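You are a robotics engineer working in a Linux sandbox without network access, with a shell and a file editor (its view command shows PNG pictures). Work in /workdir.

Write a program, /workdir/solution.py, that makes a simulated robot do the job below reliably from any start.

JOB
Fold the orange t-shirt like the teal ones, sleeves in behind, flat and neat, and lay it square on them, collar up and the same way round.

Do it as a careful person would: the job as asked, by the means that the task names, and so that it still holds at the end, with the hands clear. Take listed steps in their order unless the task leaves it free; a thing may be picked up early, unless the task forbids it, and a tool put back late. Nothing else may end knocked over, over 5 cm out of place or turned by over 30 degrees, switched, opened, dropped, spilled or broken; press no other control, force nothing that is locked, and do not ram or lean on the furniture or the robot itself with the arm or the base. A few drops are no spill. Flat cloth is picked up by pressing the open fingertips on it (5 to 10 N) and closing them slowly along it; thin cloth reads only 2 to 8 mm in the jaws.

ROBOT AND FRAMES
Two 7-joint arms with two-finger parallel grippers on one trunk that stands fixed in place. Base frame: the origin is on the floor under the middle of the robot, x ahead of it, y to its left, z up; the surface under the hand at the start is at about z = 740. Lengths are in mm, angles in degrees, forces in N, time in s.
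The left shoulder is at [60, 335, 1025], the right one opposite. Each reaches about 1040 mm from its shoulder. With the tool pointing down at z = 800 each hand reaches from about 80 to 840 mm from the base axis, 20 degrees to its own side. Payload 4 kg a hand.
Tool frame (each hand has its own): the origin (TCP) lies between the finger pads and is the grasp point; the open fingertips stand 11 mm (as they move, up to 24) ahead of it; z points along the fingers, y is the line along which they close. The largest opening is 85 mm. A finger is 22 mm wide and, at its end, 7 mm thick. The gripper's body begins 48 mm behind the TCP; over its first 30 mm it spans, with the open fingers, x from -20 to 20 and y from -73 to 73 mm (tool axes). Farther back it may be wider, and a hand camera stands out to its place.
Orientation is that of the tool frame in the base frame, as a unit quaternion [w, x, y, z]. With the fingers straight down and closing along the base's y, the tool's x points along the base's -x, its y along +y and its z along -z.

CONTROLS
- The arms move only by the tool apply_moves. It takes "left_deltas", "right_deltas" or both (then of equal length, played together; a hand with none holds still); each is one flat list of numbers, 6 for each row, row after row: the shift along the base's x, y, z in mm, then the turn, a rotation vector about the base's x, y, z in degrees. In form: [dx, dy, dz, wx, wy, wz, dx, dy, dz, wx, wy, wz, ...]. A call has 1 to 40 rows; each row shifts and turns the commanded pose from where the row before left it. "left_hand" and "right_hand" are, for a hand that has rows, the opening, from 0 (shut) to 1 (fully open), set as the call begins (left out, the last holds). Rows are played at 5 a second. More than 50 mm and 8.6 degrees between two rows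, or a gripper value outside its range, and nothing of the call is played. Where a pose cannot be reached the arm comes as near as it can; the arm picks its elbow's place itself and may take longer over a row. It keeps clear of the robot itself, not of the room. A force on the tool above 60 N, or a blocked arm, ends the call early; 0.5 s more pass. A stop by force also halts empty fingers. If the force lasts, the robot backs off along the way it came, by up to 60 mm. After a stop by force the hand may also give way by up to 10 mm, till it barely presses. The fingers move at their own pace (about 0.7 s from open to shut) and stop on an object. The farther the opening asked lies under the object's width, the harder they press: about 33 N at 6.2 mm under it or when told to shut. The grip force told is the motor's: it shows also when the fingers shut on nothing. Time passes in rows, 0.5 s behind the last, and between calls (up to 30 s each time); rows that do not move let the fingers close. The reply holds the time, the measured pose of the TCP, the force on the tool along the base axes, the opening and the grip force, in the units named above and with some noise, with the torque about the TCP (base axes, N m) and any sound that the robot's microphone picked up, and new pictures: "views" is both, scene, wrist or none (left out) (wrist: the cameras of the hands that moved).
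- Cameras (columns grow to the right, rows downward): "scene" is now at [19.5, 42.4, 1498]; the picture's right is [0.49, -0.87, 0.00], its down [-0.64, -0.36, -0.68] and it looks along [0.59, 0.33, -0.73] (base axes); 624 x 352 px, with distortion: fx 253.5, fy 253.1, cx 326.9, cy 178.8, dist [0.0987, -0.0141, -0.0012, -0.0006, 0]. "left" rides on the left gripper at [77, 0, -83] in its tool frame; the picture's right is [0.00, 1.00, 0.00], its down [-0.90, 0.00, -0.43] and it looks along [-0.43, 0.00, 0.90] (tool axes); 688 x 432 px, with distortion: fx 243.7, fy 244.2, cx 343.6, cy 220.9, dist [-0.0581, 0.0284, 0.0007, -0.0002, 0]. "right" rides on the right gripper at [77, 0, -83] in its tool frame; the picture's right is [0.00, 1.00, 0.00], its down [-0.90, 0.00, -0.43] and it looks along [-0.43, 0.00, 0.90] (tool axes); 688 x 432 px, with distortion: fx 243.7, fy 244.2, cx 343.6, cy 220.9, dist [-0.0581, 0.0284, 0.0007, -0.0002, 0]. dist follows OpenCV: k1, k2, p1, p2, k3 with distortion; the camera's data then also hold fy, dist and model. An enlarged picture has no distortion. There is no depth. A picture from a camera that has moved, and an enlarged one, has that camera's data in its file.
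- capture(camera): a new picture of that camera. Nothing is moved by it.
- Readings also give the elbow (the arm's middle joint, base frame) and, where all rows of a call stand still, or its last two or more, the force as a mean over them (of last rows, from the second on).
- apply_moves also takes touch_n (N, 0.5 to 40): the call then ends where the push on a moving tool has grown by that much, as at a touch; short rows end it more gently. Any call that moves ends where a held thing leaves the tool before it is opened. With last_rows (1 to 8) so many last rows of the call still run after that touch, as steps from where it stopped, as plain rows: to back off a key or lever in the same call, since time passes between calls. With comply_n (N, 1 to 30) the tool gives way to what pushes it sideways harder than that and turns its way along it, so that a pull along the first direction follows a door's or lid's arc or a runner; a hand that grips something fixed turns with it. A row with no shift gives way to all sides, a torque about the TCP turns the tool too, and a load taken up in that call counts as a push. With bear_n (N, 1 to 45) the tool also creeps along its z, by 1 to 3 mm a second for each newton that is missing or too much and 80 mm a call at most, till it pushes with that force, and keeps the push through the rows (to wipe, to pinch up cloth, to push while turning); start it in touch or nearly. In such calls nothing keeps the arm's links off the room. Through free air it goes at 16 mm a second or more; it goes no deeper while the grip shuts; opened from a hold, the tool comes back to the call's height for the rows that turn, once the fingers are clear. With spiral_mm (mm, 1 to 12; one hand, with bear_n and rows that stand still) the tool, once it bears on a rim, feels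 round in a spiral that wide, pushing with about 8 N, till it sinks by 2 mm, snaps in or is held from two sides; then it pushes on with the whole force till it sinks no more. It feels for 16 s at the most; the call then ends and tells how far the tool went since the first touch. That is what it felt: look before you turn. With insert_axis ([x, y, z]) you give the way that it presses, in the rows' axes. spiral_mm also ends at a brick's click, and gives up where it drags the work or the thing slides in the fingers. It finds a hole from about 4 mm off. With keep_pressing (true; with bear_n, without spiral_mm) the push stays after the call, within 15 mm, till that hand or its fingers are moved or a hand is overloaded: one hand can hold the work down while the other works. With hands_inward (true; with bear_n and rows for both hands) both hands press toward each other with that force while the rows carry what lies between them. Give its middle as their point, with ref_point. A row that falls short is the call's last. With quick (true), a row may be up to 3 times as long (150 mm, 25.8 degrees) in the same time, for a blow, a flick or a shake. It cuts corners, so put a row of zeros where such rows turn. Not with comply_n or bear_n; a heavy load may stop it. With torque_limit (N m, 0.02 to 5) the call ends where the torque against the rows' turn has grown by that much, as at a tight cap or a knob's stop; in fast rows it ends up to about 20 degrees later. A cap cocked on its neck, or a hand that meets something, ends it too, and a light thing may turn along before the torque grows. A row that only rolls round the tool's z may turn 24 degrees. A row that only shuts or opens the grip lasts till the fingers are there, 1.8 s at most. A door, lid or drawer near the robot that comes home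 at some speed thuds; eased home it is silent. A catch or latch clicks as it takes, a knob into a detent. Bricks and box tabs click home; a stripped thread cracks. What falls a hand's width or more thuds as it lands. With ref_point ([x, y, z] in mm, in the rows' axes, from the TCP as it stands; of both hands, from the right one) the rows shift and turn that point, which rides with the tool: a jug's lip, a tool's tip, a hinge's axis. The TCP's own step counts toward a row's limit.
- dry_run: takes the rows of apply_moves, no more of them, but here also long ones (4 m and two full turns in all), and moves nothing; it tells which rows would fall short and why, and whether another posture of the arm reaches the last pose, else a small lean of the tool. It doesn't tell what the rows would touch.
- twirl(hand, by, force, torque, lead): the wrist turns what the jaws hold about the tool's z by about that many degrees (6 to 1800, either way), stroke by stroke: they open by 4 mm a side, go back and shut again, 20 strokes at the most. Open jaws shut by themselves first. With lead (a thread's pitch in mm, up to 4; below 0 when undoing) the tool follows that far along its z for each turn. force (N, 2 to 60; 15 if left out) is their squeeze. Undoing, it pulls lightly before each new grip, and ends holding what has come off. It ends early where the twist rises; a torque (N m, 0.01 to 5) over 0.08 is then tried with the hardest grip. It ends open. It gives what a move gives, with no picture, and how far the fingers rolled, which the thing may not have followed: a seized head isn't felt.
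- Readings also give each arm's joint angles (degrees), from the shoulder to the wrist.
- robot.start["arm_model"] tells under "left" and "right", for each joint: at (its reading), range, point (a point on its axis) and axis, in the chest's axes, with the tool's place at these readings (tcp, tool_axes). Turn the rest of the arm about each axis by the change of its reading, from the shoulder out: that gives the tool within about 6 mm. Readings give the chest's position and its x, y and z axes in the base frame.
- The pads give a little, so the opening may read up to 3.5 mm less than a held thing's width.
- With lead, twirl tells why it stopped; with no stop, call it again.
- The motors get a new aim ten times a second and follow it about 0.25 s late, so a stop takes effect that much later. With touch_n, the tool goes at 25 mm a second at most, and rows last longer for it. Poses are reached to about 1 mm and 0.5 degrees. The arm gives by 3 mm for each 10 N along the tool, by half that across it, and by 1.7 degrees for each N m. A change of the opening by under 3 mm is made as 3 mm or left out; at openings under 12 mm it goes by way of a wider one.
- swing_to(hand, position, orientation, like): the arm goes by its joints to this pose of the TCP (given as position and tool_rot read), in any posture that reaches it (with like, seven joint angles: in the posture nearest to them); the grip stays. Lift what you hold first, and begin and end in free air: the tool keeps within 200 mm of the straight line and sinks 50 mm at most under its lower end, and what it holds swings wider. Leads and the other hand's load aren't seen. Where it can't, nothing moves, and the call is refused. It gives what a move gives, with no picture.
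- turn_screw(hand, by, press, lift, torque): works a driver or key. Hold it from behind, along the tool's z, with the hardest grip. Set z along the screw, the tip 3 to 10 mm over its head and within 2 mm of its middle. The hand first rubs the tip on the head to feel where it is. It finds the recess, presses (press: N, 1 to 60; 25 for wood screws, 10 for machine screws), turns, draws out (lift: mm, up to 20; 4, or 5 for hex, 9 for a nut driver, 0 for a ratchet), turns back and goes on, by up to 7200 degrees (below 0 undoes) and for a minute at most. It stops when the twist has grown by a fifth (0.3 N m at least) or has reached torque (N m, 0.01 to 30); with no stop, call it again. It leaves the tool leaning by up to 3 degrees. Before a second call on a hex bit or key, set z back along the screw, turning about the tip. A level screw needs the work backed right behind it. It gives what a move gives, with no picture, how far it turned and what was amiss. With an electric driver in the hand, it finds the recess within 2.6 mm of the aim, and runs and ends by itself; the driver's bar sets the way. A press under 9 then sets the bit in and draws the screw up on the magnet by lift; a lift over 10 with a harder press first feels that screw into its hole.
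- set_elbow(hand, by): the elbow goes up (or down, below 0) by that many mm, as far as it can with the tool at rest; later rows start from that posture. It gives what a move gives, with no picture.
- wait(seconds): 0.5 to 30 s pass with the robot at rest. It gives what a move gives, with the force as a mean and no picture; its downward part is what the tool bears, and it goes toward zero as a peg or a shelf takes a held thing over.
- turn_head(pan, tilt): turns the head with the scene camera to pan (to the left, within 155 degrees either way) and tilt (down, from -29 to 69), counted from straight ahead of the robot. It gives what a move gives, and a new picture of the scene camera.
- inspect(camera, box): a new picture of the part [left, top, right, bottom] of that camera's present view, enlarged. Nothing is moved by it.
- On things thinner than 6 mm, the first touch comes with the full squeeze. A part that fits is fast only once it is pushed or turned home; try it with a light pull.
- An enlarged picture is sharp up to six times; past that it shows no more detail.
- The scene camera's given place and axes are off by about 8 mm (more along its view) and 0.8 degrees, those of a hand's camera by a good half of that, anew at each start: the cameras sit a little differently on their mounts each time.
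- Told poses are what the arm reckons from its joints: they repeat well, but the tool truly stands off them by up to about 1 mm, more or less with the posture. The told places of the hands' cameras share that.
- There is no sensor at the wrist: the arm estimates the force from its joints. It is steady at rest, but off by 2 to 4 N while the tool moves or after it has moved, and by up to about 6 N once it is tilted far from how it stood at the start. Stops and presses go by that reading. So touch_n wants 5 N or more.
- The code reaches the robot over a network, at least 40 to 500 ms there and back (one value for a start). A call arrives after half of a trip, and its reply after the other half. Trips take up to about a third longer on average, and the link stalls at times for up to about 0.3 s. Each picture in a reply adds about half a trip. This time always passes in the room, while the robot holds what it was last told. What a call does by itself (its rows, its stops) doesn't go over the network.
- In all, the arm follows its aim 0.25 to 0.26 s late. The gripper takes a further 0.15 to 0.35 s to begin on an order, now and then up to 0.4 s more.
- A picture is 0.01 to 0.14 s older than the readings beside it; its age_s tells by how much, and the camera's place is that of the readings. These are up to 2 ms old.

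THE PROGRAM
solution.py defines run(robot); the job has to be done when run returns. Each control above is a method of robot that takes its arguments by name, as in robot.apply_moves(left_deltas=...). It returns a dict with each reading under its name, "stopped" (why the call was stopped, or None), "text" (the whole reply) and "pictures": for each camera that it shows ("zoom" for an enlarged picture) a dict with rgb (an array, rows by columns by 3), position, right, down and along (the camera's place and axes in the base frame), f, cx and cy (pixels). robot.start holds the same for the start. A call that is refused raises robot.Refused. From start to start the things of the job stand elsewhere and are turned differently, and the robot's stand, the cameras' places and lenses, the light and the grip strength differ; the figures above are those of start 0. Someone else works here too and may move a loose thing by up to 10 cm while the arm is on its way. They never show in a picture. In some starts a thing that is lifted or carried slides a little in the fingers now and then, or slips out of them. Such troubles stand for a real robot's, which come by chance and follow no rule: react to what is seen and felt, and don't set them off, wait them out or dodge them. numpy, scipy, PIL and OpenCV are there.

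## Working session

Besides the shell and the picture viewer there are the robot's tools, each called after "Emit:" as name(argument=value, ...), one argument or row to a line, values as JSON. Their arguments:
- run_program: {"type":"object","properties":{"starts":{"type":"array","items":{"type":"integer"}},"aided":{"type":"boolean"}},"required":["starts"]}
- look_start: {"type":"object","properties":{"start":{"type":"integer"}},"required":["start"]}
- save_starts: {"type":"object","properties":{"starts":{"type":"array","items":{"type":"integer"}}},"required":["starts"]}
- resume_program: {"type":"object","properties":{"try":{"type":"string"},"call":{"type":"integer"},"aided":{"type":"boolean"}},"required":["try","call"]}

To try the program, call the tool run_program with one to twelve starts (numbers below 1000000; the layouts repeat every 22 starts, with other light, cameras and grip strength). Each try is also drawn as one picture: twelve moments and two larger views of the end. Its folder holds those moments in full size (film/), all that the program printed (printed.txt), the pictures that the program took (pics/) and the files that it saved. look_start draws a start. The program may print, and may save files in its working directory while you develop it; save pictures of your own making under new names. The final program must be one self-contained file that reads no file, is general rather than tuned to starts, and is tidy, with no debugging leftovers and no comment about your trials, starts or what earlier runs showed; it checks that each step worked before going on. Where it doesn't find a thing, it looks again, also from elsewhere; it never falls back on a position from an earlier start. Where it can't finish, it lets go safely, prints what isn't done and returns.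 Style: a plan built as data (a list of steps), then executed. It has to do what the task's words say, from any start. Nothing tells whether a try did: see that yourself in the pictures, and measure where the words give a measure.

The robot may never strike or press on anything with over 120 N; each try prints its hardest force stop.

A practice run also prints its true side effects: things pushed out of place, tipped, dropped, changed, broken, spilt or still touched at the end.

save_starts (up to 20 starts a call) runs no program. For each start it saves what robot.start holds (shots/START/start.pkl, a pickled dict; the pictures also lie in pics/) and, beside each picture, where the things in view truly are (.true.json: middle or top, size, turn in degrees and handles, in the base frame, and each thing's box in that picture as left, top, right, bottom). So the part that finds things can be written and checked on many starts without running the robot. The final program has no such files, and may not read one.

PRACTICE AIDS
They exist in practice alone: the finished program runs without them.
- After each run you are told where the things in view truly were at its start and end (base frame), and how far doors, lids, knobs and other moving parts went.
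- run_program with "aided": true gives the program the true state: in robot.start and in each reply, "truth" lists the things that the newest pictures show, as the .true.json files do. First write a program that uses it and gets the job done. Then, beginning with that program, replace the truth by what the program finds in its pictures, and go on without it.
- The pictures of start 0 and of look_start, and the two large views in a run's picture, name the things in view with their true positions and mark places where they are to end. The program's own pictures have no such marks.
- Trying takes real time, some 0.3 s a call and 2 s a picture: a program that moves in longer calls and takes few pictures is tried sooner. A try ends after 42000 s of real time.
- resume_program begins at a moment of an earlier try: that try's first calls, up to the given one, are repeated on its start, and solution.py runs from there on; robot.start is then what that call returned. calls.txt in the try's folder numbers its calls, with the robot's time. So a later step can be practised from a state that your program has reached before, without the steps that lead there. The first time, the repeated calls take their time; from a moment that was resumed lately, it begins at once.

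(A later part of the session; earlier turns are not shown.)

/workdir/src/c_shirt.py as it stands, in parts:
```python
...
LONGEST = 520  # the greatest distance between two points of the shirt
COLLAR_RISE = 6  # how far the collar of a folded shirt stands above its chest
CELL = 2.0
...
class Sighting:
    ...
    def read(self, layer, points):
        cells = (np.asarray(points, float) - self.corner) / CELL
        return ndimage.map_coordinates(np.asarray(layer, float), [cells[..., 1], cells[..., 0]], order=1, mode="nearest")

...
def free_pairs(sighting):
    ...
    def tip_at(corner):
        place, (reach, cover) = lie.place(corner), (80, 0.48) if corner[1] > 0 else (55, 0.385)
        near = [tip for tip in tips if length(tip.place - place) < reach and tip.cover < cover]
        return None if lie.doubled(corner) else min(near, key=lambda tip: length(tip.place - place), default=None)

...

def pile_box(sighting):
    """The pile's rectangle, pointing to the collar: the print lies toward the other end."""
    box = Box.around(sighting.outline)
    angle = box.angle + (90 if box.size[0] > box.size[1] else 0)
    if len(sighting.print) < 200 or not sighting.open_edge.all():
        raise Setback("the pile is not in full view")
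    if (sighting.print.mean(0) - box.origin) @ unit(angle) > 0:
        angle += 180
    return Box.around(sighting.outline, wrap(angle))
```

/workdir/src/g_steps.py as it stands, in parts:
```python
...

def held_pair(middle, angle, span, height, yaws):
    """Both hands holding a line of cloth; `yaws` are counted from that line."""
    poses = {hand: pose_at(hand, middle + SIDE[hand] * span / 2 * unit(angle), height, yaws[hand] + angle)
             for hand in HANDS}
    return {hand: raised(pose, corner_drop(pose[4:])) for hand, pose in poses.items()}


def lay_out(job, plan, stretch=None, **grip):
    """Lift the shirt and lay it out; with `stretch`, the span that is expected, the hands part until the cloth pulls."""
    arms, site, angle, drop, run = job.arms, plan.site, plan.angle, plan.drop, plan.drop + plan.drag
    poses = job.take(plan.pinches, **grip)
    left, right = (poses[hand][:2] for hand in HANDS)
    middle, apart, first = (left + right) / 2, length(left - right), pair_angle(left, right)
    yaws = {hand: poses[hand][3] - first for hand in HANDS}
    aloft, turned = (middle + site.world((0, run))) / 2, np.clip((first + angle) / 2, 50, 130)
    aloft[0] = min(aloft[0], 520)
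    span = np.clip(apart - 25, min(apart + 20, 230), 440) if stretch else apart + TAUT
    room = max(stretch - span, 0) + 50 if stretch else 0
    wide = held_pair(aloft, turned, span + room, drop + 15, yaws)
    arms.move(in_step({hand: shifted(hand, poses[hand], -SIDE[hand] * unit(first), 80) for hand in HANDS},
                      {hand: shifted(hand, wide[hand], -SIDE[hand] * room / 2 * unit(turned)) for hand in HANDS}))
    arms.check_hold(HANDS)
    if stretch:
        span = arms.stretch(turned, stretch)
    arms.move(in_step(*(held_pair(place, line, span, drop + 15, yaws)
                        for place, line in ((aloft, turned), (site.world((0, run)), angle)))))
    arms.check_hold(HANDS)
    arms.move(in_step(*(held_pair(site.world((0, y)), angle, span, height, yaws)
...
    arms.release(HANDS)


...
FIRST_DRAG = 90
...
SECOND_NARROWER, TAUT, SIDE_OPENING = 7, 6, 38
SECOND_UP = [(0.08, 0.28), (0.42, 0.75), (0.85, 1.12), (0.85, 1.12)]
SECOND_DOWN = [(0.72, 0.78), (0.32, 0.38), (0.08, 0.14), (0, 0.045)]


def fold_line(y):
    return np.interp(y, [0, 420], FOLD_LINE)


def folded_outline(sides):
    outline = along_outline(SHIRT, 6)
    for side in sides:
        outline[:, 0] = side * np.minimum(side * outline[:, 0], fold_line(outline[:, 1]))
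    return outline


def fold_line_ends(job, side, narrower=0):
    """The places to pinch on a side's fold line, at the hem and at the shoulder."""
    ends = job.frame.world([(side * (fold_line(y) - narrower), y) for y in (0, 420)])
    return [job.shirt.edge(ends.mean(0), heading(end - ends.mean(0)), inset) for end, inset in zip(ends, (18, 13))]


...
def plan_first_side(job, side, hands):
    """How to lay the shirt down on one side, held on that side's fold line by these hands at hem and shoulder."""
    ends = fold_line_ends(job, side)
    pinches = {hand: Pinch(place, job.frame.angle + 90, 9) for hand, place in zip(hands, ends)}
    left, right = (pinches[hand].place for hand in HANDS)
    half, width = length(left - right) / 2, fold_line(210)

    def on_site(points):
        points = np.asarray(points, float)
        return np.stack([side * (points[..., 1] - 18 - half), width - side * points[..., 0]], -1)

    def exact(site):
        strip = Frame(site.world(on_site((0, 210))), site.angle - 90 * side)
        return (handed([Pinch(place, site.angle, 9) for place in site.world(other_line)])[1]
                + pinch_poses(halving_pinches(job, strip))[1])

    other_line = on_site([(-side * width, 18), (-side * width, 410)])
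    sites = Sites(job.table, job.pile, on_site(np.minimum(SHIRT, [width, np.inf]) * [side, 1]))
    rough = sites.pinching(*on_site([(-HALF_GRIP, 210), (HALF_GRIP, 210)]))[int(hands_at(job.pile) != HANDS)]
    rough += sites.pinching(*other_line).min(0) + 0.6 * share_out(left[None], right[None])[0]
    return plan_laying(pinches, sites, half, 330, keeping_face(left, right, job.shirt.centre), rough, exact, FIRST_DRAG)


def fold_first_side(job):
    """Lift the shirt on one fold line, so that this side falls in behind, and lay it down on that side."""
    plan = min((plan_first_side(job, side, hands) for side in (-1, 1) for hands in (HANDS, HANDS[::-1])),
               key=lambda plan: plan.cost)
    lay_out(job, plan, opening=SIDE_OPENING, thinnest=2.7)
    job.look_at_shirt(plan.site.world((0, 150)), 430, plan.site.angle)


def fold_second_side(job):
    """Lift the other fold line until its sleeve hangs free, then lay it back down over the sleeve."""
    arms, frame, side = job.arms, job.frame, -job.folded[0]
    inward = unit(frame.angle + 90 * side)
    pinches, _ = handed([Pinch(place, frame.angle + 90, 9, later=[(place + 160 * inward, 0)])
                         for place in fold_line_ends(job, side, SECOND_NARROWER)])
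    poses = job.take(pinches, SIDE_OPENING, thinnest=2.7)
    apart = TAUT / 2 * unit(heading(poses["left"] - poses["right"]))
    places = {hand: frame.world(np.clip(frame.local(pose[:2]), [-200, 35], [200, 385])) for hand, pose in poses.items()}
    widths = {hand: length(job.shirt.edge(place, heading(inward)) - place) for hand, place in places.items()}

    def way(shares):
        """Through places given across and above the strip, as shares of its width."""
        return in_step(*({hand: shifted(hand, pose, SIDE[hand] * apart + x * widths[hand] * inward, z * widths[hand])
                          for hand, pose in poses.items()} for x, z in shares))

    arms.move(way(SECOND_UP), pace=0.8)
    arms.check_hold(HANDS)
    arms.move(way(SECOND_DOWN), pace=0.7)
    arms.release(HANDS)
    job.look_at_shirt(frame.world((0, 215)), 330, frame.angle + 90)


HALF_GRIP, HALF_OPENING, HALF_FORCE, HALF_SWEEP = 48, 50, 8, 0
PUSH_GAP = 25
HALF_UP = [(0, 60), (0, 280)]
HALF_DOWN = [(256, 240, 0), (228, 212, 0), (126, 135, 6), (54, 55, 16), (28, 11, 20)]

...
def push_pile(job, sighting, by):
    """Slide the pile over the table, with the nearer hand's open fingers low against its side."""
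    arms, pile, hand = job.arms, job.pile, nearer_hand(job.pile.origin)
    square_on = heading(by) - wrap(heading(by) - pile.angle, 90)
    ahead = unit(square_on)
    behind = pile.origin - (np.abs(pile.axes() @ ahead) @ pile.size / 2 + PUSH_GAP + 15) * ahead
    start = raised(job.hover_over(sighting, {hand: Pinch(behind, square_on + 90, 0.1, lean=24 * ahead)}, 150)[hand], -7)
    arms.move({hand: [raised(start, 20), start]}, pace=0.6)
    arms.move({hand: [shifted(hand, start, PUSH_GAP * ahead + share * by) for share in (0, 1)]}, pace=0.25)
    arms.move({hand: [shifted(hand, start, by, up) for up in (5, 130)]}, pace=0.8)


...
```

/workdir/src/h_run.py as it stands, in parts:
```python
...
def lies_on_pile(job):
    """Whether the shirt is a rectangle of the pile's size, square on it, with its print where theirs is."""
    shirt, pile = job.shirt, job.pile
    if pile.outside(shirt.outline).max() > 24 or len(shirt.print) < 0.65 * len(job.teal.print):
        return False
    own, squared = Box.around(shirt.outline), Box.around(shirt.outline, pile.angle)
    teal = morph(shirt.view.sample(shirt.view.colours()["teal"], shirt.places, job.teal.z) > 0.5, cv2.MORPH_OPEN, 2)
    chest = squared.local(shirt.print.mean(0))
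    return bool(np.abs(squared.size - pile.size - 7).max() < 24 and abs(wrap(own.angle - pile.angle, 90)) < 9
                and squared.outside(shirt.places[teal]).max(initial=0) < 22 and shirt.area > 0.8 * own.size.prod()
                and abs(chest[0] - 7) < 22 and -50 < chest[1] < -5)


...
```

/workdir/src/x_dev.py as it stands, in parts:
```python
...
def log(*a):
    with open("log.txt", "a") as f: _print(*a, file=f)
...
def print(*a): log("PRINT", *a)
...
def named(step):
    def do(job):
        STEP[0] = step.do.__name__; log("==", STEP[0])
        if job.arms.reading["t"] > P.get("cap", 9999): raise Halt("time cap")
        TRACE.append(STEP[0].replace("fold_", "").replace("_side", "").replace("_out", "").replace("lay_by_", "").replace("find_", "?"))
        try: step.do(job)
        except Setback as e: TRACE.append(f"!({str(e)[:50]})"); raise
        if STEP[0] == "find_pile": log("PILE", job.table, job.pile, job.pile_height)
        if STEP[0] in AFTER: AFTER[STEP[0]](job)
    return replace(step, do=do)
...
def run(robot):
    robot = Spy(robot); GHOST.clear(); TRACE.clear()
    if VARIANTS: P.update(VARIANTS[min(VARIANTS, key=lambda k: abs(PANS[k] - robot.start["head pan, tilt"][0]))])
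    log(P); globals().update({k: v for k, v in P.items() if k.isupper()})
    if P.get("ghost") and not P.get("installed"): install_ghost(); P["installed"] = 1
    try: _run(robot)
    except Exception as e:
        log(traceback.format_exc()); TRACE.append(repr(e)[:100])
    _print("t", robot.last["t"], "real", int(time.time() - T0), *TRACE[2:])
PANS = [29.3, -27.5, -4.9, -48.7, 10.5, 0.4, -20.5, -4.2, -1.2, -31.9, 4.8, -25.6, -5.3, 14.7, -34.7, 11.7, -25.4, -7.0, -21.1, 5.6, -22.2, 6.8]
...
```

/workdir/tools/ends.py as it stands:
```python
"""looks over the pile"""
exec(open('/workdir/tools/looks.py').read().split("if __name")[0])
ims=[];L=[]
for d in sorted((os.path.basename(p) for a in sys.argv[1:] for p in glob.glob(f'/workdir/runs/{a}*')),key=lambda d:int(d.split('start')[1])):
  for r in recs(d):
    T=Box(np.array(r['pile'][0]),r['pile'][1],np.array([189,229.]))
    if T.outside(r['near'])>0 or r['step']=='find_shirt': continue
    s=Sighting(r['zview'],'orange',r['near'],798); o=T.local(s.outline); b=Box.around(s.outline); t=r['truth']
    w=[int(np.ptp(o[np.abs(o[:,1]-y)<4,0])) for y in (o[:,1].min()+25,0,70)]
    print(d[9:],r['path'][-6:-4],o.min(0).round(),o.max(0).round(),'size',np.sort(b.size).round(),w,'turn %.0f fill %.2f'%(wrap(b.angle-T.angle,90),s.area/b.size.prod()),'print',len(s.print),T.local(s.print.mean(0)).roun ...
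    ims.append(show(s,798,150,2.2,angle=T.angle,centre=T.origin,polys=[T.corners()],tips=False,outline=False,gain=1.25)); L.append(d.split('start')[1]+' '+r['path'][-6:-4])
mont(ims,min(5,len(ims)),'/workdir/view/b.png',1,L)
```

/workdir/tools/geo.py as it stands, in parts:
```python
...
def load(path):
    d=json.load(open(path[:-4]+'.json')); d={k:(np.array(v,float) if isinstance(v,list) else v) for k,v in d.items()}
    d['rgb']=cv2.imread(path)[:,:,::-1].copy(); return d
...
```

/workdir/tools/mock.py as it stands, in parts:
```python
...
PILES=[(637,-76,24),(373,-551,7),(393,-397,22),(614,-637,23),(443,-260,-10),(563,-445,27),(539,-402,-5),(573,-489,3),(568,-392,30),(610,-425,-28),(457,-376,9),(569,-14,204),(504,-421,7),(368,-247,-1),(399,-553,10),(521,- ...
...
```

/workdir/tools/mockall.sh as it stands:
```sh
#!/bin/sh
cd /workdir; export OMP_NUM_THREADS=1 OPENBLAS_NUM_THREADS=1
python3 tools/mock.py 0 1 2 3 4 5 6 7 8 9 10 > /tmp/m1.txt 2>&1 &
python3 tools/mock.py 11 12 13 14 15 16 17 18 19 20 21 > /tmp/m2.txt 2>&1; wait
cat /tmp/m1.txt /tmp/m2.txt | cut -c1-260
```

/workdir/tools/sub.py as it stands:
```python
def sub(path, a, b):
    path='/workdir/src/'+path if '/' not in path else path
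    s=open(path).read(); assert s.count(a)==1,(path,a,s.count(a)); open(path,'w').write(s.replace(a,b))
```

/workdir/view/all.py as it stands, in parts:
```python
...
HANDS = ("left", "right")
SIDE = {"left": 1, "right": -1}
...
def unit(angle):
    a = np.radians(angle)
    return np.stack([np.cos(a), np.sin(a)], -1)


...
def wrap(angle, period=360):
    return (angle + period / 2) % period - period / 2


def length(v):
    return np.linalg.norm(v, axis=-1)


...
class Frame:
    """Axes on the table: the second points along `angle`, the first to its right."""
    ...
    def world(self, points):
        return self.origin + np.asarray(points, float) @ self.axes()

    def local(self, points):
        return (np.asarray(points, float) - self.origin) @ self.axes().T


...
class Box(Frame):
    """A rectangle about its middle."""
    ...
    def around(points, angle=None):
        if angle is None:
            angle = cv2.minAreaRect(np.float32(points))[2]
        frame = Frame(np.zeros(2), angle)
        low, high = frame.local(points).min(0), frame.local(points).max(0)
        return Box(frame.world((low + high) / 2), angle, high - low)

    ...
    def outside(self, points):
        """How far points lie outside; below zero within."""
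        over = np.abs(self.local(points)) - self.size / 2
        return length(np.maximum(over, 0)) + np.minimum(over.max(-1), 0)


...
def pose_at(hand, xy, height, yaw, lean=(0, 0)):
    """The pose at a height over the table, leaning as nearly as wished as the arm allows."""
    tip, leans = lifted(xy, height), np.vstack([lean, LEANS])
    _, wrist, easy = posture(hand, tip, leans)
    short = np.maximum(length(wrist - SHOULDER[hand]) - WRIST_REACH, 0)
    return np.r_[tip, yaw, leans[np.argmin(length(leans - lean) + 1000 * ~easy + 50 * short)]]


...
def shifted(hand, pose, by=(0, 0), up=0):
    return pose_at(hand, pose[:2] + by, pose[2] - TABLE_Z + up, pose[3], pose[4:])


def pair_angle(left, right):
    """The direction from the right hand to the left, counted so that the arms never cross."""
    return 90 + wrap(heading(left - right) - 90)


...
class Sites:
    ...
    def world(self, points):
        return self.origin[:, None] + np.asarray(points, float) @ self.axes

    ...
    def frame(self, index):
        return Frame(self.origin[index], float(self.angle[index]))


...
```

View /workdir/view/a.png

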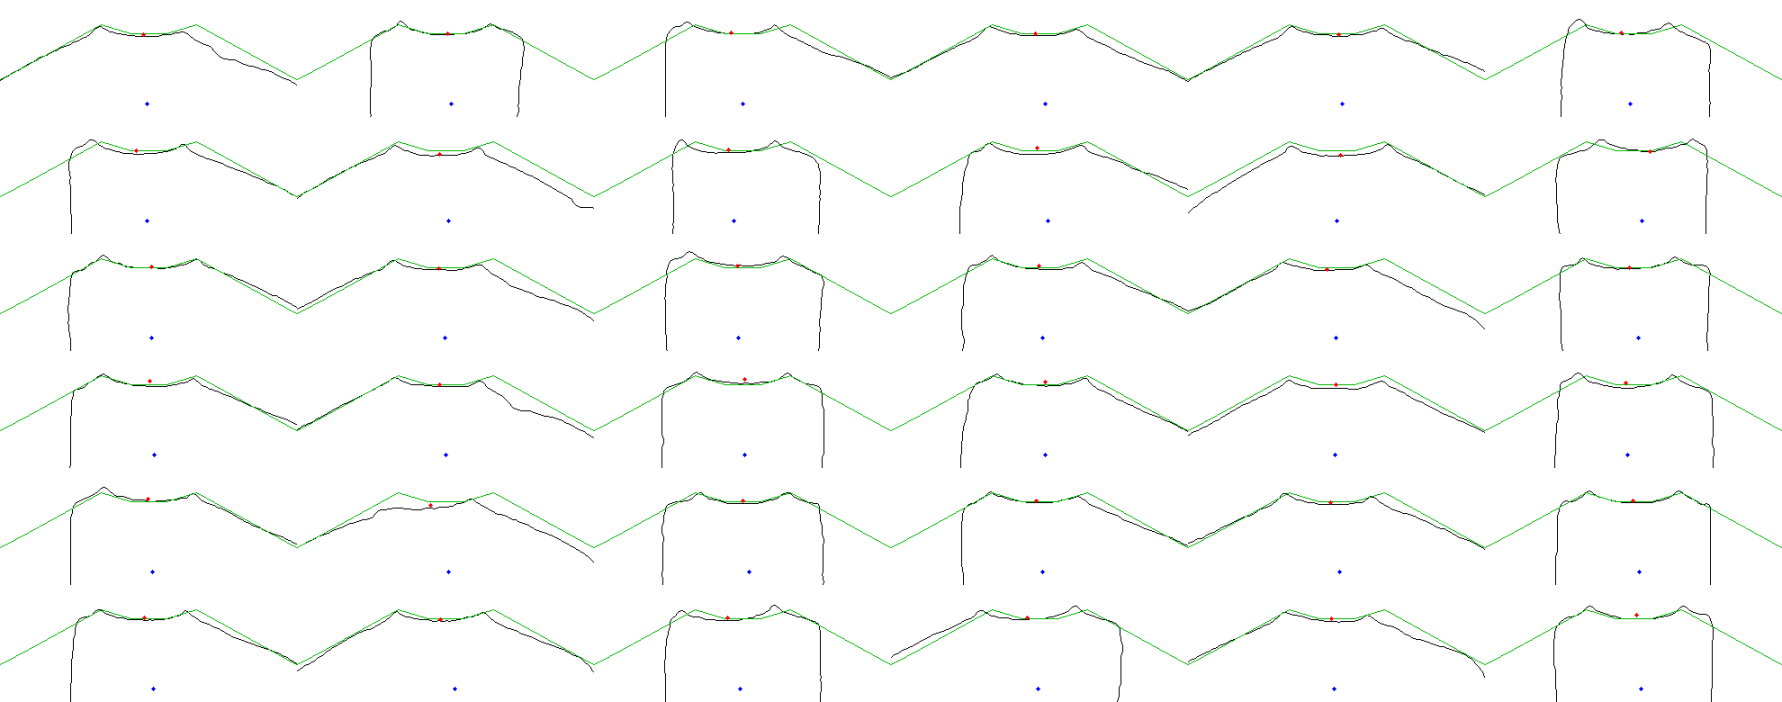

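```bash
cd /workdir && cat > /tmp/e4.py <<'E'
exec(open('tools/sub.py').read())
sub('c_shirt.py','else (55, 0.385)','else (55, 0.41)')
sub('c_shirt.py','''def pile_box(sighting):''','''def collar_offset(sighting, frame):
    """How far to the right of a frame's axis the collar lies, going by its two points."""
    x, y = frame.local(sighting.outline).T
    astray = np.abs(x - [[-COLLAR_POINT], [COLLAR_POINT]])
    return x[np.argmax(y - astray / 8 - 500 * (astray > 32), 1)].mean()


def pile_box(sighting):''')
sub('c_shirt.py','''COLLAR_RISE = 6 ''','''COLLAR_POINT = 50  # from the middle
ROUNDED_EDGES = 7  # by so much a folded shirt is larger than it shows from above
COLLAR_RISE = 6 ''')
sub('c_shirt.py','''    return Box.around(sighting.outline, wrap(angle))''','''    box = Box.around(sighting.outline, wrap(angle))
    return replace(box, size=box.size + ROUNDED_EDGES)''')
sub('g_steps.py','PUSH_GAP + 15)','PUSH_GAP + 12)')
sub('h_run.py','np.abs(squared.size - pile.size - 7).max() < 24','np.abs(squared.size - pile.size).max() < 22')
sub('h_run.py','''pile.outside(shirt.outline).max() > 24 or len(shirt.print) < 0.65''','''pile.outside(shirt.outline).max() > 20 or len(shirt.print) < 0.5''')
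sub('h_run.py','abs(chest[0] - 7) < 22 and','abs(collar_offset(shirt, squared)) < 18 and abs(chest[0]) < 35 and')
sub('g_steps.py','''FOLD_LINE = (84, 88)  # from the middle, at hem and shoulder; wide flaps at the hem stay shut when the strip hangs
SECOND_NARROWER, TAUT, SIDE_OPENING = 7, 6, 38''','''FIRST_LINE, SECOND_LINE, STRIP_EDGE = (84, 82), (78, 88), 87
TAUT, SIDE_OPENING, FIRST_TILT = 6, 38, 40''')
sub('g_steps.py','''def fold_line(y):
    return np.interp(y, [0, 420], FOLD_LINE)


''','')
sub('g_steps.py','fold_line(outline[:, 1]))','STRIP_EDGE)')
sub('g_steps.py','''def fold_line_ends(job, side, narrower=0):''','''def fold_line_ends(job, side, line):''')
sub('g_steps.py','''job.frame.world([(side * (fold_line(y) - narrower), y) for y in (0, 420)])''','''job.frame.world([(side * line[0], 0), (side * line[1] + collar_offset(job.shirt, job.frame), 410)])''')
sub('g_steps.py','ends = fold_line_ends(job, side)\n','ends = fold_line_ends(job, side, FIRST_LINE)\n')
sub('g_steps.py','length(left - right) / 2, fold_line(210)','length(left - right) / 2, STRIP_EDGE')
sub('g_steps.py','fold_line_ends(job, side, SECOND_NARROWER)','fold_line_ends(job, side, SECOND_LINE)')
sub('g_steps.py','''def held_pair(middle, angle, span, height, yaws):
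    """Both hands holding a line of cloth; `yaws` are counted from that line."""
    poses = {hand: pose_at(hand, middle + SIDE[hand] * span / 2 * unit(angle), height, yaws[hand] + angle)
             for hand in HANDS}
''','''def held_pair(pinched, middle, angle, span, height, tilt=0):
    """Both hands holding a line of cloth, turned to it as they were when they pinched it, and tilted."""
    turn = angle - pair_angle(pinched["left"], pinched["right"])
    poses = {hand: pose_at(hand, middle + SIDE[hand] * span / 2 * unit(angle), height, pose[3] + turn,
                           KEEP_LEAN * pose[4:] @ unit([turn, turn + 90]) + tilt) for hand, pose in pinched.items()}
''')
sub('g_steps.py','''    yaws = {hand: poses[hand][3] - first for hand in HANDS}
''','')
sub('g_steps.py','held_pair(aloft, turned, span + room, drop + 15, yaws)','held_pair(poses, aloft, turned, span + room, drop + 15)')
sub('g_steps.py','held_pair(place, line, span, drop + 15, yaws)','held_pair(poses, place, line, span, drop + 15)')
sub('g_steps.py','''held_pair(site.world((0, y)), angle, span, height, yaws)
                        for y, height in ((run - drop / 2 - 10, drop / 2), (plan.drag, 30), (0, 7)))))''','''held_pair(poses, site.world((0, y)), angle, span, height, share * tilt * unit(site.angle))
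                        for y, height, share in ((run - drop / 2 - 10, drop / 2, 1), (plan.drag, 30, 1), (0, 7, 0.25)))))''')
sub('g_steps.py','def lay_out(job, plan, stretch=None, **grip):','def lay_out(job, plan, stretch=None, tilt=0, **grip):')
sub('g_steps.py','''    left, right = (poses[hand][:2] for hand in HANDS)
''','''    left, right = (poses[hand][:2] for hand in HANDS)
    held = {hand: np.r_[pose[:4], 0, 0] if stretch else pose for hand, pose in poses.items()}
''')
s=open('src/g_steps.py').read().replace('held_pair(poses,','held_pair(held,'); open('src/g_steps.py','w').write(s)
sub('g_steps.py','lay_out(job, plan, opening=SIDE_OPENING','lay_out(job, plan, tilt=FIRST_TILT, opening=SIDE_OPENING')
sub('g_steps.py','SECOND_UP = [(0.08, 0.28), (0.42, 0.75), (0.85, 1.12), (0.85, 1.12)]','KEEP_LEAN = 1\nSECOND_UP = [(0.08, 0.28, 0), (0.42, 0.75, 0), (0.85, 1.08, 0), (0.85, 1.08, 0)]')
sub('g_steps.py','SECOND_DOWN = [(0.72, 0.78), (0.32, 0.38), (0.08, 0.14), (0, 0.045)]','SECOND_DOWN = [(0.72, 0.78, 14), (0.32, 0.38, 32), (0.08, 0.14, 22), (0, 0.045, 8)]')
sub('g_steps.py','''shifted(hand, pose, SIDE[hand] * apart + x * widths[hand] * inward, z * widths[hand])
                          for hand, pose in poses.items()} for x, z in shares))''','''shifted(hand, pose + np.r_[0, 0, 0, 0, tilt * inward],
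                                        SIDE[hand] * apart + x * widths[hand] * inward, z * widths[hand])
                          for hand, pose in poses.items()} for x, z, tilt in shares))''')
sub('g_steps.py','HALF_SWEEP = 48, 50, 8, 0','HALF_SWEEP = 43, 50, 8, 0')
sub('g_steps.py','[(256, 240, 0), (228, 212, 0), (126, 135, 6)','[(262, 246, 0), (234, 218, 0), (128, 137, 6)')
sub('x_dev.py','''    if VARIANTS: P.update(VARIANTS[min(VARIANTS, key=lambda k: abs(PANS[k] - robot.start["head pan, tilt"][0]))])
    log(P); globals().update({k: v for k, v in P.items() if k.isupper()})
''','')
sub('x_dev.py','''log("PILE", job.table, job.pile, job.pile_height)
''','''
            k = int(length(np.array(PILES) - job.pile.origin).argmin()); P.update(VARIANTS.get(k, {})); globals().update({k: v for k, v in P.items() if k.isupper()})
            log("PILE", job.table, job.pile, job.pile_height); log("VARIANT", k, P)
''')
s=open('src/x_dev.py').read(); a=s.index('PANS = '); b=s.index('\n',a)
s=s[:a]+'PILES = [(637,-76),(373,-551),(393,-397),(614,-637),(443,-260),(563,-445),(539,-402),(573,-489),(568,-392),(610,-425),(457,-376),(569,-14),(504,-421),(368,-247),(399,-553),(521,-217),(500,-735),(398,-464),(546,-364),(551,-333),(608,85),(495,-429)]'+s[b:]
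open('src/x_dev.py','w').write(s)
E
python3 /tmp/e4.py && cat > src/y_exp.py <<'E'
P.update(cap=290)
VARIANTS = {k: dict(HALF_GRIP=38) for k in (19, 4, 1)}
VARIANTS[13] = dict(HALF_OPENING=44)
VARIANTS[2] = dict(TAUT=0)
E
sh tools/build.sh && python3 - <<'E'
exec(open('/workdir/tools/off.py').read())
e=[(k[-9:],round(collar_offset(types.SimpleNamespace(outline=o),Frame(np.zeros(2),90))-n[0])) for k,f,o,n,p in pickle.load(open('/tmp/necks.pkl','rb'))]
for k in sorted({a for a,b in e}): print(k,[b for a,b in e if a==k])
E
sh tools/mockall.sh
```

```text
1667 solution.py
ay_by_hem [-4, -5, -3, -2, -3, -2, -6, -1, -2, -3, -5, -1, -4, -3, -5, -1, -3, 5, -1, -1, -3, 0, -1, -4]
cond_side [-2, 1, 3, 1, -1, -1, -4, 1, -1, -3, -1, 0, -4, -7, -1, 1, 0, 3, 1, 0, 0, 0, 0]
irst_side [-3, 0, 2, 3, 2, 1, -3, -1, -3, 2, -3, -3, -2, -4, -6, -2, 1, 1, -2, -1, -2, 3, 2, -1]
start 0 t 146.2 real 18 open hem first second onto_pile
start 1 t 143.0 real 48 open hem first second onto_pile
start 2 t 141.4 real 77 open hem first second onto_pile
start 3 t 315.2 real 124 open hem first second slide_pile_near slide_pile_near slide_pile_near slide_pile_near shake open hem first second slide_pile_near Halt('time cap')
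start 4 t 141.4 real 151 open hem first second onto_pile
start 5 t 141.4 real 179 open hem first second onto_pile
start 6 t 142.4 real 206 open hem first second onto_pile
start 7 t 143.0 real 231 open hem first second onto_pile
start 8 t 142.4 real 258 open hem first second onto_pile
start 9 t 145.2 real 275 open hem first second onto_pile
start 10 t 137.8 real 297 open hem first second onto_pile
start 11 t 146.2 real 22 open hem first second onto_pile
start 12 t 142.8 real 49 open hem first second onto_pile
start 13 t 142.2 real 78 open hem first second onto_pile
start 14 t 142.4 real 103 open hem first second onto_pile
start 15 t 142.2 real 131 open hem first second onto_pile
start 16 t 300.8 real 176 open hem first second slide_pile_near slide_pile_near slide_pile_near slide_pile_near shake open hem first second Halt('time cap')
start 17 t 141.6 real 204 open hem first second onto_pile
start 18 t 143.0 real 220 open hem first second onto_pile
start 19 t 141.0 real 245 open hem first second onto_pile
start 20 t 144.8 real 263 open hem first second onto_pile
start 21 t 141.0 real 290 open hem first second onto_pile
```

Emit:
run_program(
  starts=[41,43,55,77,64,22,31,69,26,23,35,24],
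  aided=true,
)

```text
start 41: the program ran to its end; ended at 246 s after 104 calls; force stops 0; side effects: none; picture: runs/020_start41/film.png
truly, at the start (base frame, mm): orange t-shirt middle [557.0, 63.0, 775.0], its own corners (two of the hem, then the upper outer ends) [[560.0, 17.0, 743.0], [569.0, 58.0, 741.0], [632.0, 104.0, 741.0], [454.0, 50.0, 741.0]], the middle of its top edge [547.0, 117.0, 746.0], 21% lying open; folded teal t-shirt middle [551.0, -333.0, 771.0], turned -74.0 degrees; folded teal t-shirt middle [560.0, -321.0, 750.0], turned -77.0 degrees
truly, at the end (base frame, mm): orange t-shirt middle [545.0, -336.0, 797.0], its own corners (two of the hem, then the upper outer ends) [[597.0, -286.0, 788.0], [603.0, -337.0, 784.0], [597.0, -300.0, 792.0], [584.0, -314.0, 790.0]], the middle of its top edge [650.0, -320.0, 783.0], 28% lying open; folded teal t-shirt middle [551.0, -333.0, 771.0], turned -74.0 degrees
t 245.7 real 3101 open hem first second onto_pile

start 43: the program ran to its end; ended at 258 s after 105 calls; force stops 0; side effects: none; picture: runs/020_start43/film.png
truly, at the start (base frame, mm): orange t-shirt middle [584.0, -9.0, 775.0], its own corners (two of the hem, then the upper outer ends) [[582.0, -55.0, 743.0], [595.0, -16.0, 741.0], [662.0, 25.0, 741.0], [480.0, -13.0, 741.0]], the middle of its top edge [578.0, 46.0, 746.0], 21% lying open; folded teal t-shirt middle [495.0, -429.0, 771.0], turned -78.0 degrees; folded teal t-shirt middle [506.0, -417.0, 750.0], turned -81.0 degrees
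truly, at the end (base frame, mm): orange t-shirt middle [488.0, -432.0, 796.0], its own corners (two of the hem, then the upper outer ends) [[543.0, -393.0, 786.0], [582.0, -460.0, 786.0], [549.0, -403.0, 793.0], [539.0, -452.0, 789.0]], the middle of its top edge [604.0, -407.0, 783.0], 29% lying open; folded teal t-shirt middle [495.0, -429.0, 771.0], turned -78.0 degrees
t 257.7 real 3260 open hem first second onto_pile

start 55: the program ran to its end; ended at 311 s after 171 calls; force stops 0; side effects: none; picture: runs/020_start55/film.png
truly, at the start (base frame, mm): orange t-shirt middle [665.0, -389.0, 775.0], its own corners (two of the hem, then the upper outer ends) [[662.0, -343.0, 743.0], [653.0, -384.0, 741.0], [591.0, -432.0, 741.0], [769.0, -374.0, 741.0]], the middle of its top edge [677.0, -443.0, 746.0], 21% lying open; folded teal t-shirt middle [569.0, -14.0, 771.0], turned 114.0 degrees; folded teal t-shirt middle [561.0, -20.0, 750.0], turned 111.0 degrees
truly, at the end (base frame, mm): orange t-shirt middle [552.0, -403.0, 746.0], its own corners (two of the hem, then the upper outer ends) [[655.0, -629.0, 743.0], [521.0, -478.0, 746.0], [641.0, -140.0, 753.0], [335.0, -511.0, 745.0]], the middle of its top edge [435.0, -271.0, 742.0], 68% lying open
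t 310.7 real 3464 open hem first second onto_pile !(the orange cloth cannot be reached there) ?shirt onto_pile !(the orange cloth cannot be reached there) ?shirt onto_pile !(the orange cloth cannot be reached there) ?shirt onto_pile !(the orange cloth cannot be reached there) ?shirt shake open Halt('time cap')

start 77: the program ran to its end; ended at 302 s after 125 calls; force stops 0; side effects: none; picture: runs/020_start77/film.png
truly, at the start (base frame, mm): orange t-shirt middle [665.0, -389.0, 775.0], its own corners (two of the hem, then the upper outer ends) [[662.0, -343.0, 743.0], [654.0, -384.0, 741.0], [591.0, -432.0, 741.0], [769.0, -374.0, 741.0]], the middle of its top edge [677.0, -443.0, 746.0], 21% lying open; folded teal t-shirt middle [569.0, -14.0, 771.0], turned 114.0 degrees; folded teal t-shirt middle [561.0, -20.0, 750.0], turned 111.0 degrees
truly, at the end (base frame, mm): orange t-shirt middle [489.0, -436.0, 747.0], its own corners (two of the hem, then the upper outer ends) [[508.0, -208.0, 742.0], [461.0, -206.0, 741.0], [549.0, -541.0, 741.0], [466.0, -554.0, 745.0]], the middle of its top edge [491.0, -633.0, 742.0], 50% lying open
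t 299.2 real 3130 open hem first second onto_pile !(the orange cloth cannot be reached there) ?shirt onto_pile !(the orange cloth cannot be reached there) ?shirt onto_pile !(the orange cloth cannot be reached there) ?shirt Halt('time cap')

start 64: the program ran to its end; ended at 251 s after 114 calls; force stops 0; side effects: none; picture: runs/020_start64/film.png
truly, at the start (base frame, mm): orange t-shirt middle [662.0, -381.0, 775.0], its own corners (two of the hem, then the upper outer ends) [[654.0, -336.0, 743.0], [650.0, -377.0, 741.0], [592.0, -431.0, 741.0], [764.0, -356.0, 741.0]], the middle of its top edge [679.0, -433.0, 746.0], 20% lying open; folded teal t-shirt middle [608.0, 85.0, 771.0], turned 88.0 degrees; folded teal t-shirt middle [598.0, 84.0, 750.0], turned 85.0 degrees
truly, at the end (base frame, mm): orange t-shirt middle [615.0, 84.0, 797.0], its own corners (two of the hem, then the upper outer ends) [[530.0, 51.0, 785.0], [538.0, 114.0, 787.0], [574.0, 59.0, 793.0], [552.0, 118.0, 804.0]], the middle of its top edge [505.0, 95.0, 783.0], 27% lying open
t 251.3 real 3325 open hem first second onto_pile

start 22: the program ran to its end; ended at 307 s after 129 calls; force stops 0; side effects: none; picture: runs/020_start22/film.png
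truly, at the start (base frame, mm): orange t-shirt middle [577.0, 427.0, 775.0], its own corners (two of the hem, then the upper outer ends) [[574.0, 381.0, 743.0], [588.0, 420.0, 741.0], [656.0, 459.0, 741.0], [472.0, 426.0, 741.0]], the middle of its top edge [572.0, 482.0, 746.0], 21% lying open; folded teal t-shirt middle [637.0, -75.0, 771.0], turned -66.0 degrees; folded teal t-shirt middle [644.0, -69.0, 750.0], turned -68.0 degrees
truly, at the end (base frame, mm): orange t-shirt middle [463.0, 288.0, 759.0], its own corners (two of the hem, then the upper outer ends) [[407.0, 436.0, 748.0], [468.0, 481.0, 742.0], [488.0, 363.0, 779.0], [419.0, 265.0, 768.0]], the middle of its top edge [513.0, 125.0, 742.0], 33% lying open
t 305.3 real 3604 open hem first second onto_pile !(a move ended early (stopped in row 15 (right hand)) ?shirt shake Halt('time cap')

start 31: the program ran to its end; ended at 256 s after 121 calls; force stops 0; side effects: none; picture: runs/020_start31/film.png
truly, at the start (base frame, mm): orange t-shirt middle [587.0, -131.0, 775.0], its own corners (two of the hem, then the upper outer ends) [[583.0, -177.0, 743.0], [598.0, -138.0, 741.0], [667.0, -100.0, 741.0], [482.0, -129.0, 741.0]], the middle of its top edge [584.0, -75.0, 746.0], 21% lying open; folded teal t-shirt middle [610.0, -425.0, 771.0], turned -118.0 degrees; folded teal t-shirt middle [618.0, -421.0, 750.0], turned -121.0 degrees
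truly, at the end (base frame, mm): orange t-shirt middle [578.0, -411.0, 799.0], its own corners (two of the hem, then the upper outer ends) [[640.0, -435.0, 789.0], [614.0, -516.0, 785.0], [632.0, -430.0, 797.0], [613.0, -415.0, 797.0]], the middle of its top edge [662.0, -457.0, 783.0], 27% lying open; folded teal t-shirt middle [586.0, -417.0, 771.0], turned -116.0 degrees
t 256.2 real 3144 open hem first second slide_pile_near onto_pile

start 69: the program ran to its end; ended at 294 s after 121 calls; force stops 0; side effects: sample pile was pushed out of place; picture: runs/020_start69/film.png
truly, at the start (base frame, mm): orange t-shirt middle [561.0, -366.0, 775.0], its own corners (two of the hem, then the upper outer ends) [[572.0, -411.0, 743.0], [574.0, -370.0, 741.0], [627.0, -312.0, 741.0], [462.0, -398.0, 741.0]], the middle of its top edge [540.0, -315.0, 746.0], 20% lying open; folded teal t-shirt middle [614.0, -637.0, 771.0], turned -67.0 degrees; folded teal t-shirt middle [622.0, -630.0, 750.0], turned -70.0 degrees
truly, at the end (base frame, mm): orange t-shirt middle [579.0, -579.0, 797.0], its own corners (two of the hem, then the upper outer ends) [[650.0, -518.0, 790.0], [687.0, -629.0, 786.0], [616.0, -542.0, 791.0], [642.0, -598.0, 809.0]], the middle of its top edge [665.0, -532.0, 783.0], 26% lying open; folded teal t-shirt middle [583.0, -571.0, 771.0], turned -65.0 degrees; folded teal t-shirt middle [594.0, -576.0, 750.0], turned -67.0 degrees
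t 293.2 real 3266 open hem first second slide_pile_near onto_pile Halt('time cap')

start 26: the program ran to its end; ended at 264 s after 110 calls; force stops 0; side effects: none; picture: runs/020_start26/film.png
truly, at the start (base frame, mm): orange t-shirt middle [495.0, 115.0, 775.0], its own corners (two of the hem, then the upper outer ends) [[510.0, 71.0, 743.0], [508.0, 113.0, 741.0], [556.0, 175.0, 741.0], [399.0, 75.0, 741.0]], the middle of its top edge [470.0, 164.0, 746.0], 21% lying open; folded teal t-shirt middle [443.0, -260.0, 771.0], turned -100.0 degrees; folded teal t-shirt middle [453.0, -262.0, 750.0], turned -103.0 degrees
truly, at the end (base frame, mm): orange t-shirt middle [430.0, -259.0, 798.0], its own corners (two of the hem, then the upper outer ends) [[518.0, -215.0, 787.0], [494.0, -309.0, 787.0], [494.0, -241.0, 796.0], [462.0, -264.0, 795.0]], the middle of its top edge [546.0, -277.0, 783.0], 29% lying open; folded teal t-shirt middle [443.0, -260.0, 771.0], turned -100.0 degrees
t 263.8 real 3197 open hem first second onto_pile

start 23: the program ran to its end; ended at 244 s after 107 calls; force stops 0; side effects: none; picture: runs/020_start23/film.png
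truly, at the start (base frame, mm): orange t-shirt middle [484.0, -248.0, 775.0], its own corners (two of the hem, then the upper outer ends) [[494.0, -293.0, 743.0], [497.0, -251.0, 741.0], [551.0, -195.0, 741.0], [384.0, -278.0, 741.0]], the middle of its top edge [464.0, -196.0, 746.0], 21% lying open; folded teal t-shirt middle [373.0, -551.0, 771.0], turned -83.0 degrees; folded teal t-shirt middle [385.0, -541.0, 750.0], turned -85.0 degrees
truly, at the end (base frame, mm): orange t-shirt middle [362.0, -551.0, 797.0], its own corners (two of the hem, then the upper outer ends) [[437.0, -470.0, 786.0], [436.0, -568.0, 787.0], [412.0, -538.0, 788.0], [393.0, -550.0, 794.0]], the middle of its top edge [466.0, -532.0, 783.0], 27% lying open
t 243.5 real 3177 open hem first second onto_pile

start 35: the program ran to its end; ended at 320 s after 124 calls; force stops 0; side effects: none; picture: runs/020_start35/film.png
truly, at the start (base frame, mm): orange t-shirt middle [399.0, 56.0, 775.0], its own corners (two of the hem, then the upper outer ends) [[406.0, 10.0, 743.0], [411.0, 51.0, 741.0], [469.0, 104.0, 741.0], [297.0, 33.0, 741.0]], the middle of its top edge [383.0, 109.0, 746.0], 21% lying open; folded teal t-shirt middle [368.0, -247.0, 771.0], turned -91.0 degrees; folded teal t-shirt middle [378.0, -244.0, 750.0], turned -93.0 degrees
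truly, at the end (base frame, mm): orange t-shirt middle [620.0, -81.0, 759.0], its own corners (two of the hem, then the upper outer ends) [[455.0, -12.0, 748.0], [440.0, -66.0, 742.0], [637.0, -22.0, 741.0], [686.0, -24.0, 742.0]], the middle of its top edge [787.0, -149.0, 742.0], 34% lying open
t 317.8 real 3580 open hem first second onto_pile shake Halt('time cap')

start 24: the program ran to its end; ended at 235 s after 108 calls; force stops 0; side effects: none; picture: runs/020_start24/film.png
truly, at the start (base frame, mm): orange t-shirt middle [522.0, 24.0, 775.0], its own corners (two of the hem, then the upper outer ends) [[534.0, -21.0, 743.0], [535.0, 20.0, 741.0], [587.0, 79.0, 741.0], [423.0, -10.0, 741.0]], the middle of its top edge [501.0, 75.0, 746.0], 21% lying open; folded teal t-shirt middle [393.0, -397.0, 771.0], turned -68.0 degrees; folded teal t-shirt middle [401.0, -389.0, 750.0], turned -71.0 degrees
truly, at the end (base frame, mm): orange t-shirt middle [378.0, -400.0, 796.0], its own corners (two of the hem, then the upper outer ends) [[434.0, -343.0, 793.0], [474.0, -418.0, 788.0], [424.0, -365.0, 799.0], [417.0, -403.0, 786.0]], the middle of its top edge [491.0, -365.0, 784.0], 29% lying open; folded teal t-shirt middle [393.0, -397.0, 771.0], turned -68.0 degrees
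t 234.9 real 2901 open hem first second onto_pile
```

```bash
cd /workdir && ls && python3 tools/ends.py 020
```

```text
__pycache__
old014
old017
pics
runs
shots
solution.py
src
start0
tools
view
23 08 [-100. -110.] [ 94. 117.] size [192. 228.] [166, 186, 187] turn 5 fill 0.87 print 785 [ 14. -15.] (824.0, array([-67.,  30.,  -4.,   5.,  -2.]))
24 08 [-100. -112.] [107. 114.] size [207. 225.] [168, 193, 199] turn -1 fill 0.87 print 850 [  8. -21.] (825.0, array([-32.,  52., -15.,  17.,  10.]))
26 08 [-103. -110.] [100. 118.] size [199. 229.] [173, 195, 186] turn 4 fill 0.88 print 1017 [  6. -16.] (821.0, array([-56.,  40., -27.,   1.,   0.]))
31 10 [ -95. -109.] [111. 110.] size [206. 216.] [169, 198, 202] turn -4 fill 0.86 print 896 [ -3. -26.] (830.0, array([ -7.,  77.,  -8., -13.,   3.]))
35 08 [-125. -106.] [104. 126.] size [227. 228.] [168, 210, 228] turn -3 fill 0.85 print 892 [ 14. -10.] (821.0, array([-93.,  47., -31., -43.,  11.]))
41 08 [ -89. -109.] [105. 121.] size [188. 229.] [173, 183, 184] turn -3 fill 0.92 print 1067 [ 19. -11.] (822.0, array([-32.,  18., -19.,  -9.,  15.]))
43 08 [ -96. -110.] [106. 120.] size [201. 230.] [166, 188, 200] turn -0 fill 0.88 print 1018 [  8. -19.] (820.0, array([-23.,  51., -12.,  33.,   4.]))
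64 08 [ -99. -105.] [101. 112.] size [200. 215.] [164, 179, 199] turn -1 fill 0.88 print 984 [10. -3.] (824.0, array([-36.,  27., -27.,  32.,   7.]))
69 10 [ -85. -106.] [107. 113.] size [191. 216.] [169, 185, 186] turn -3 fill 0.90 print 923 [  4. -20.] (822.0, array([-23.,  94., -15.,  47.,  -4.]))
```

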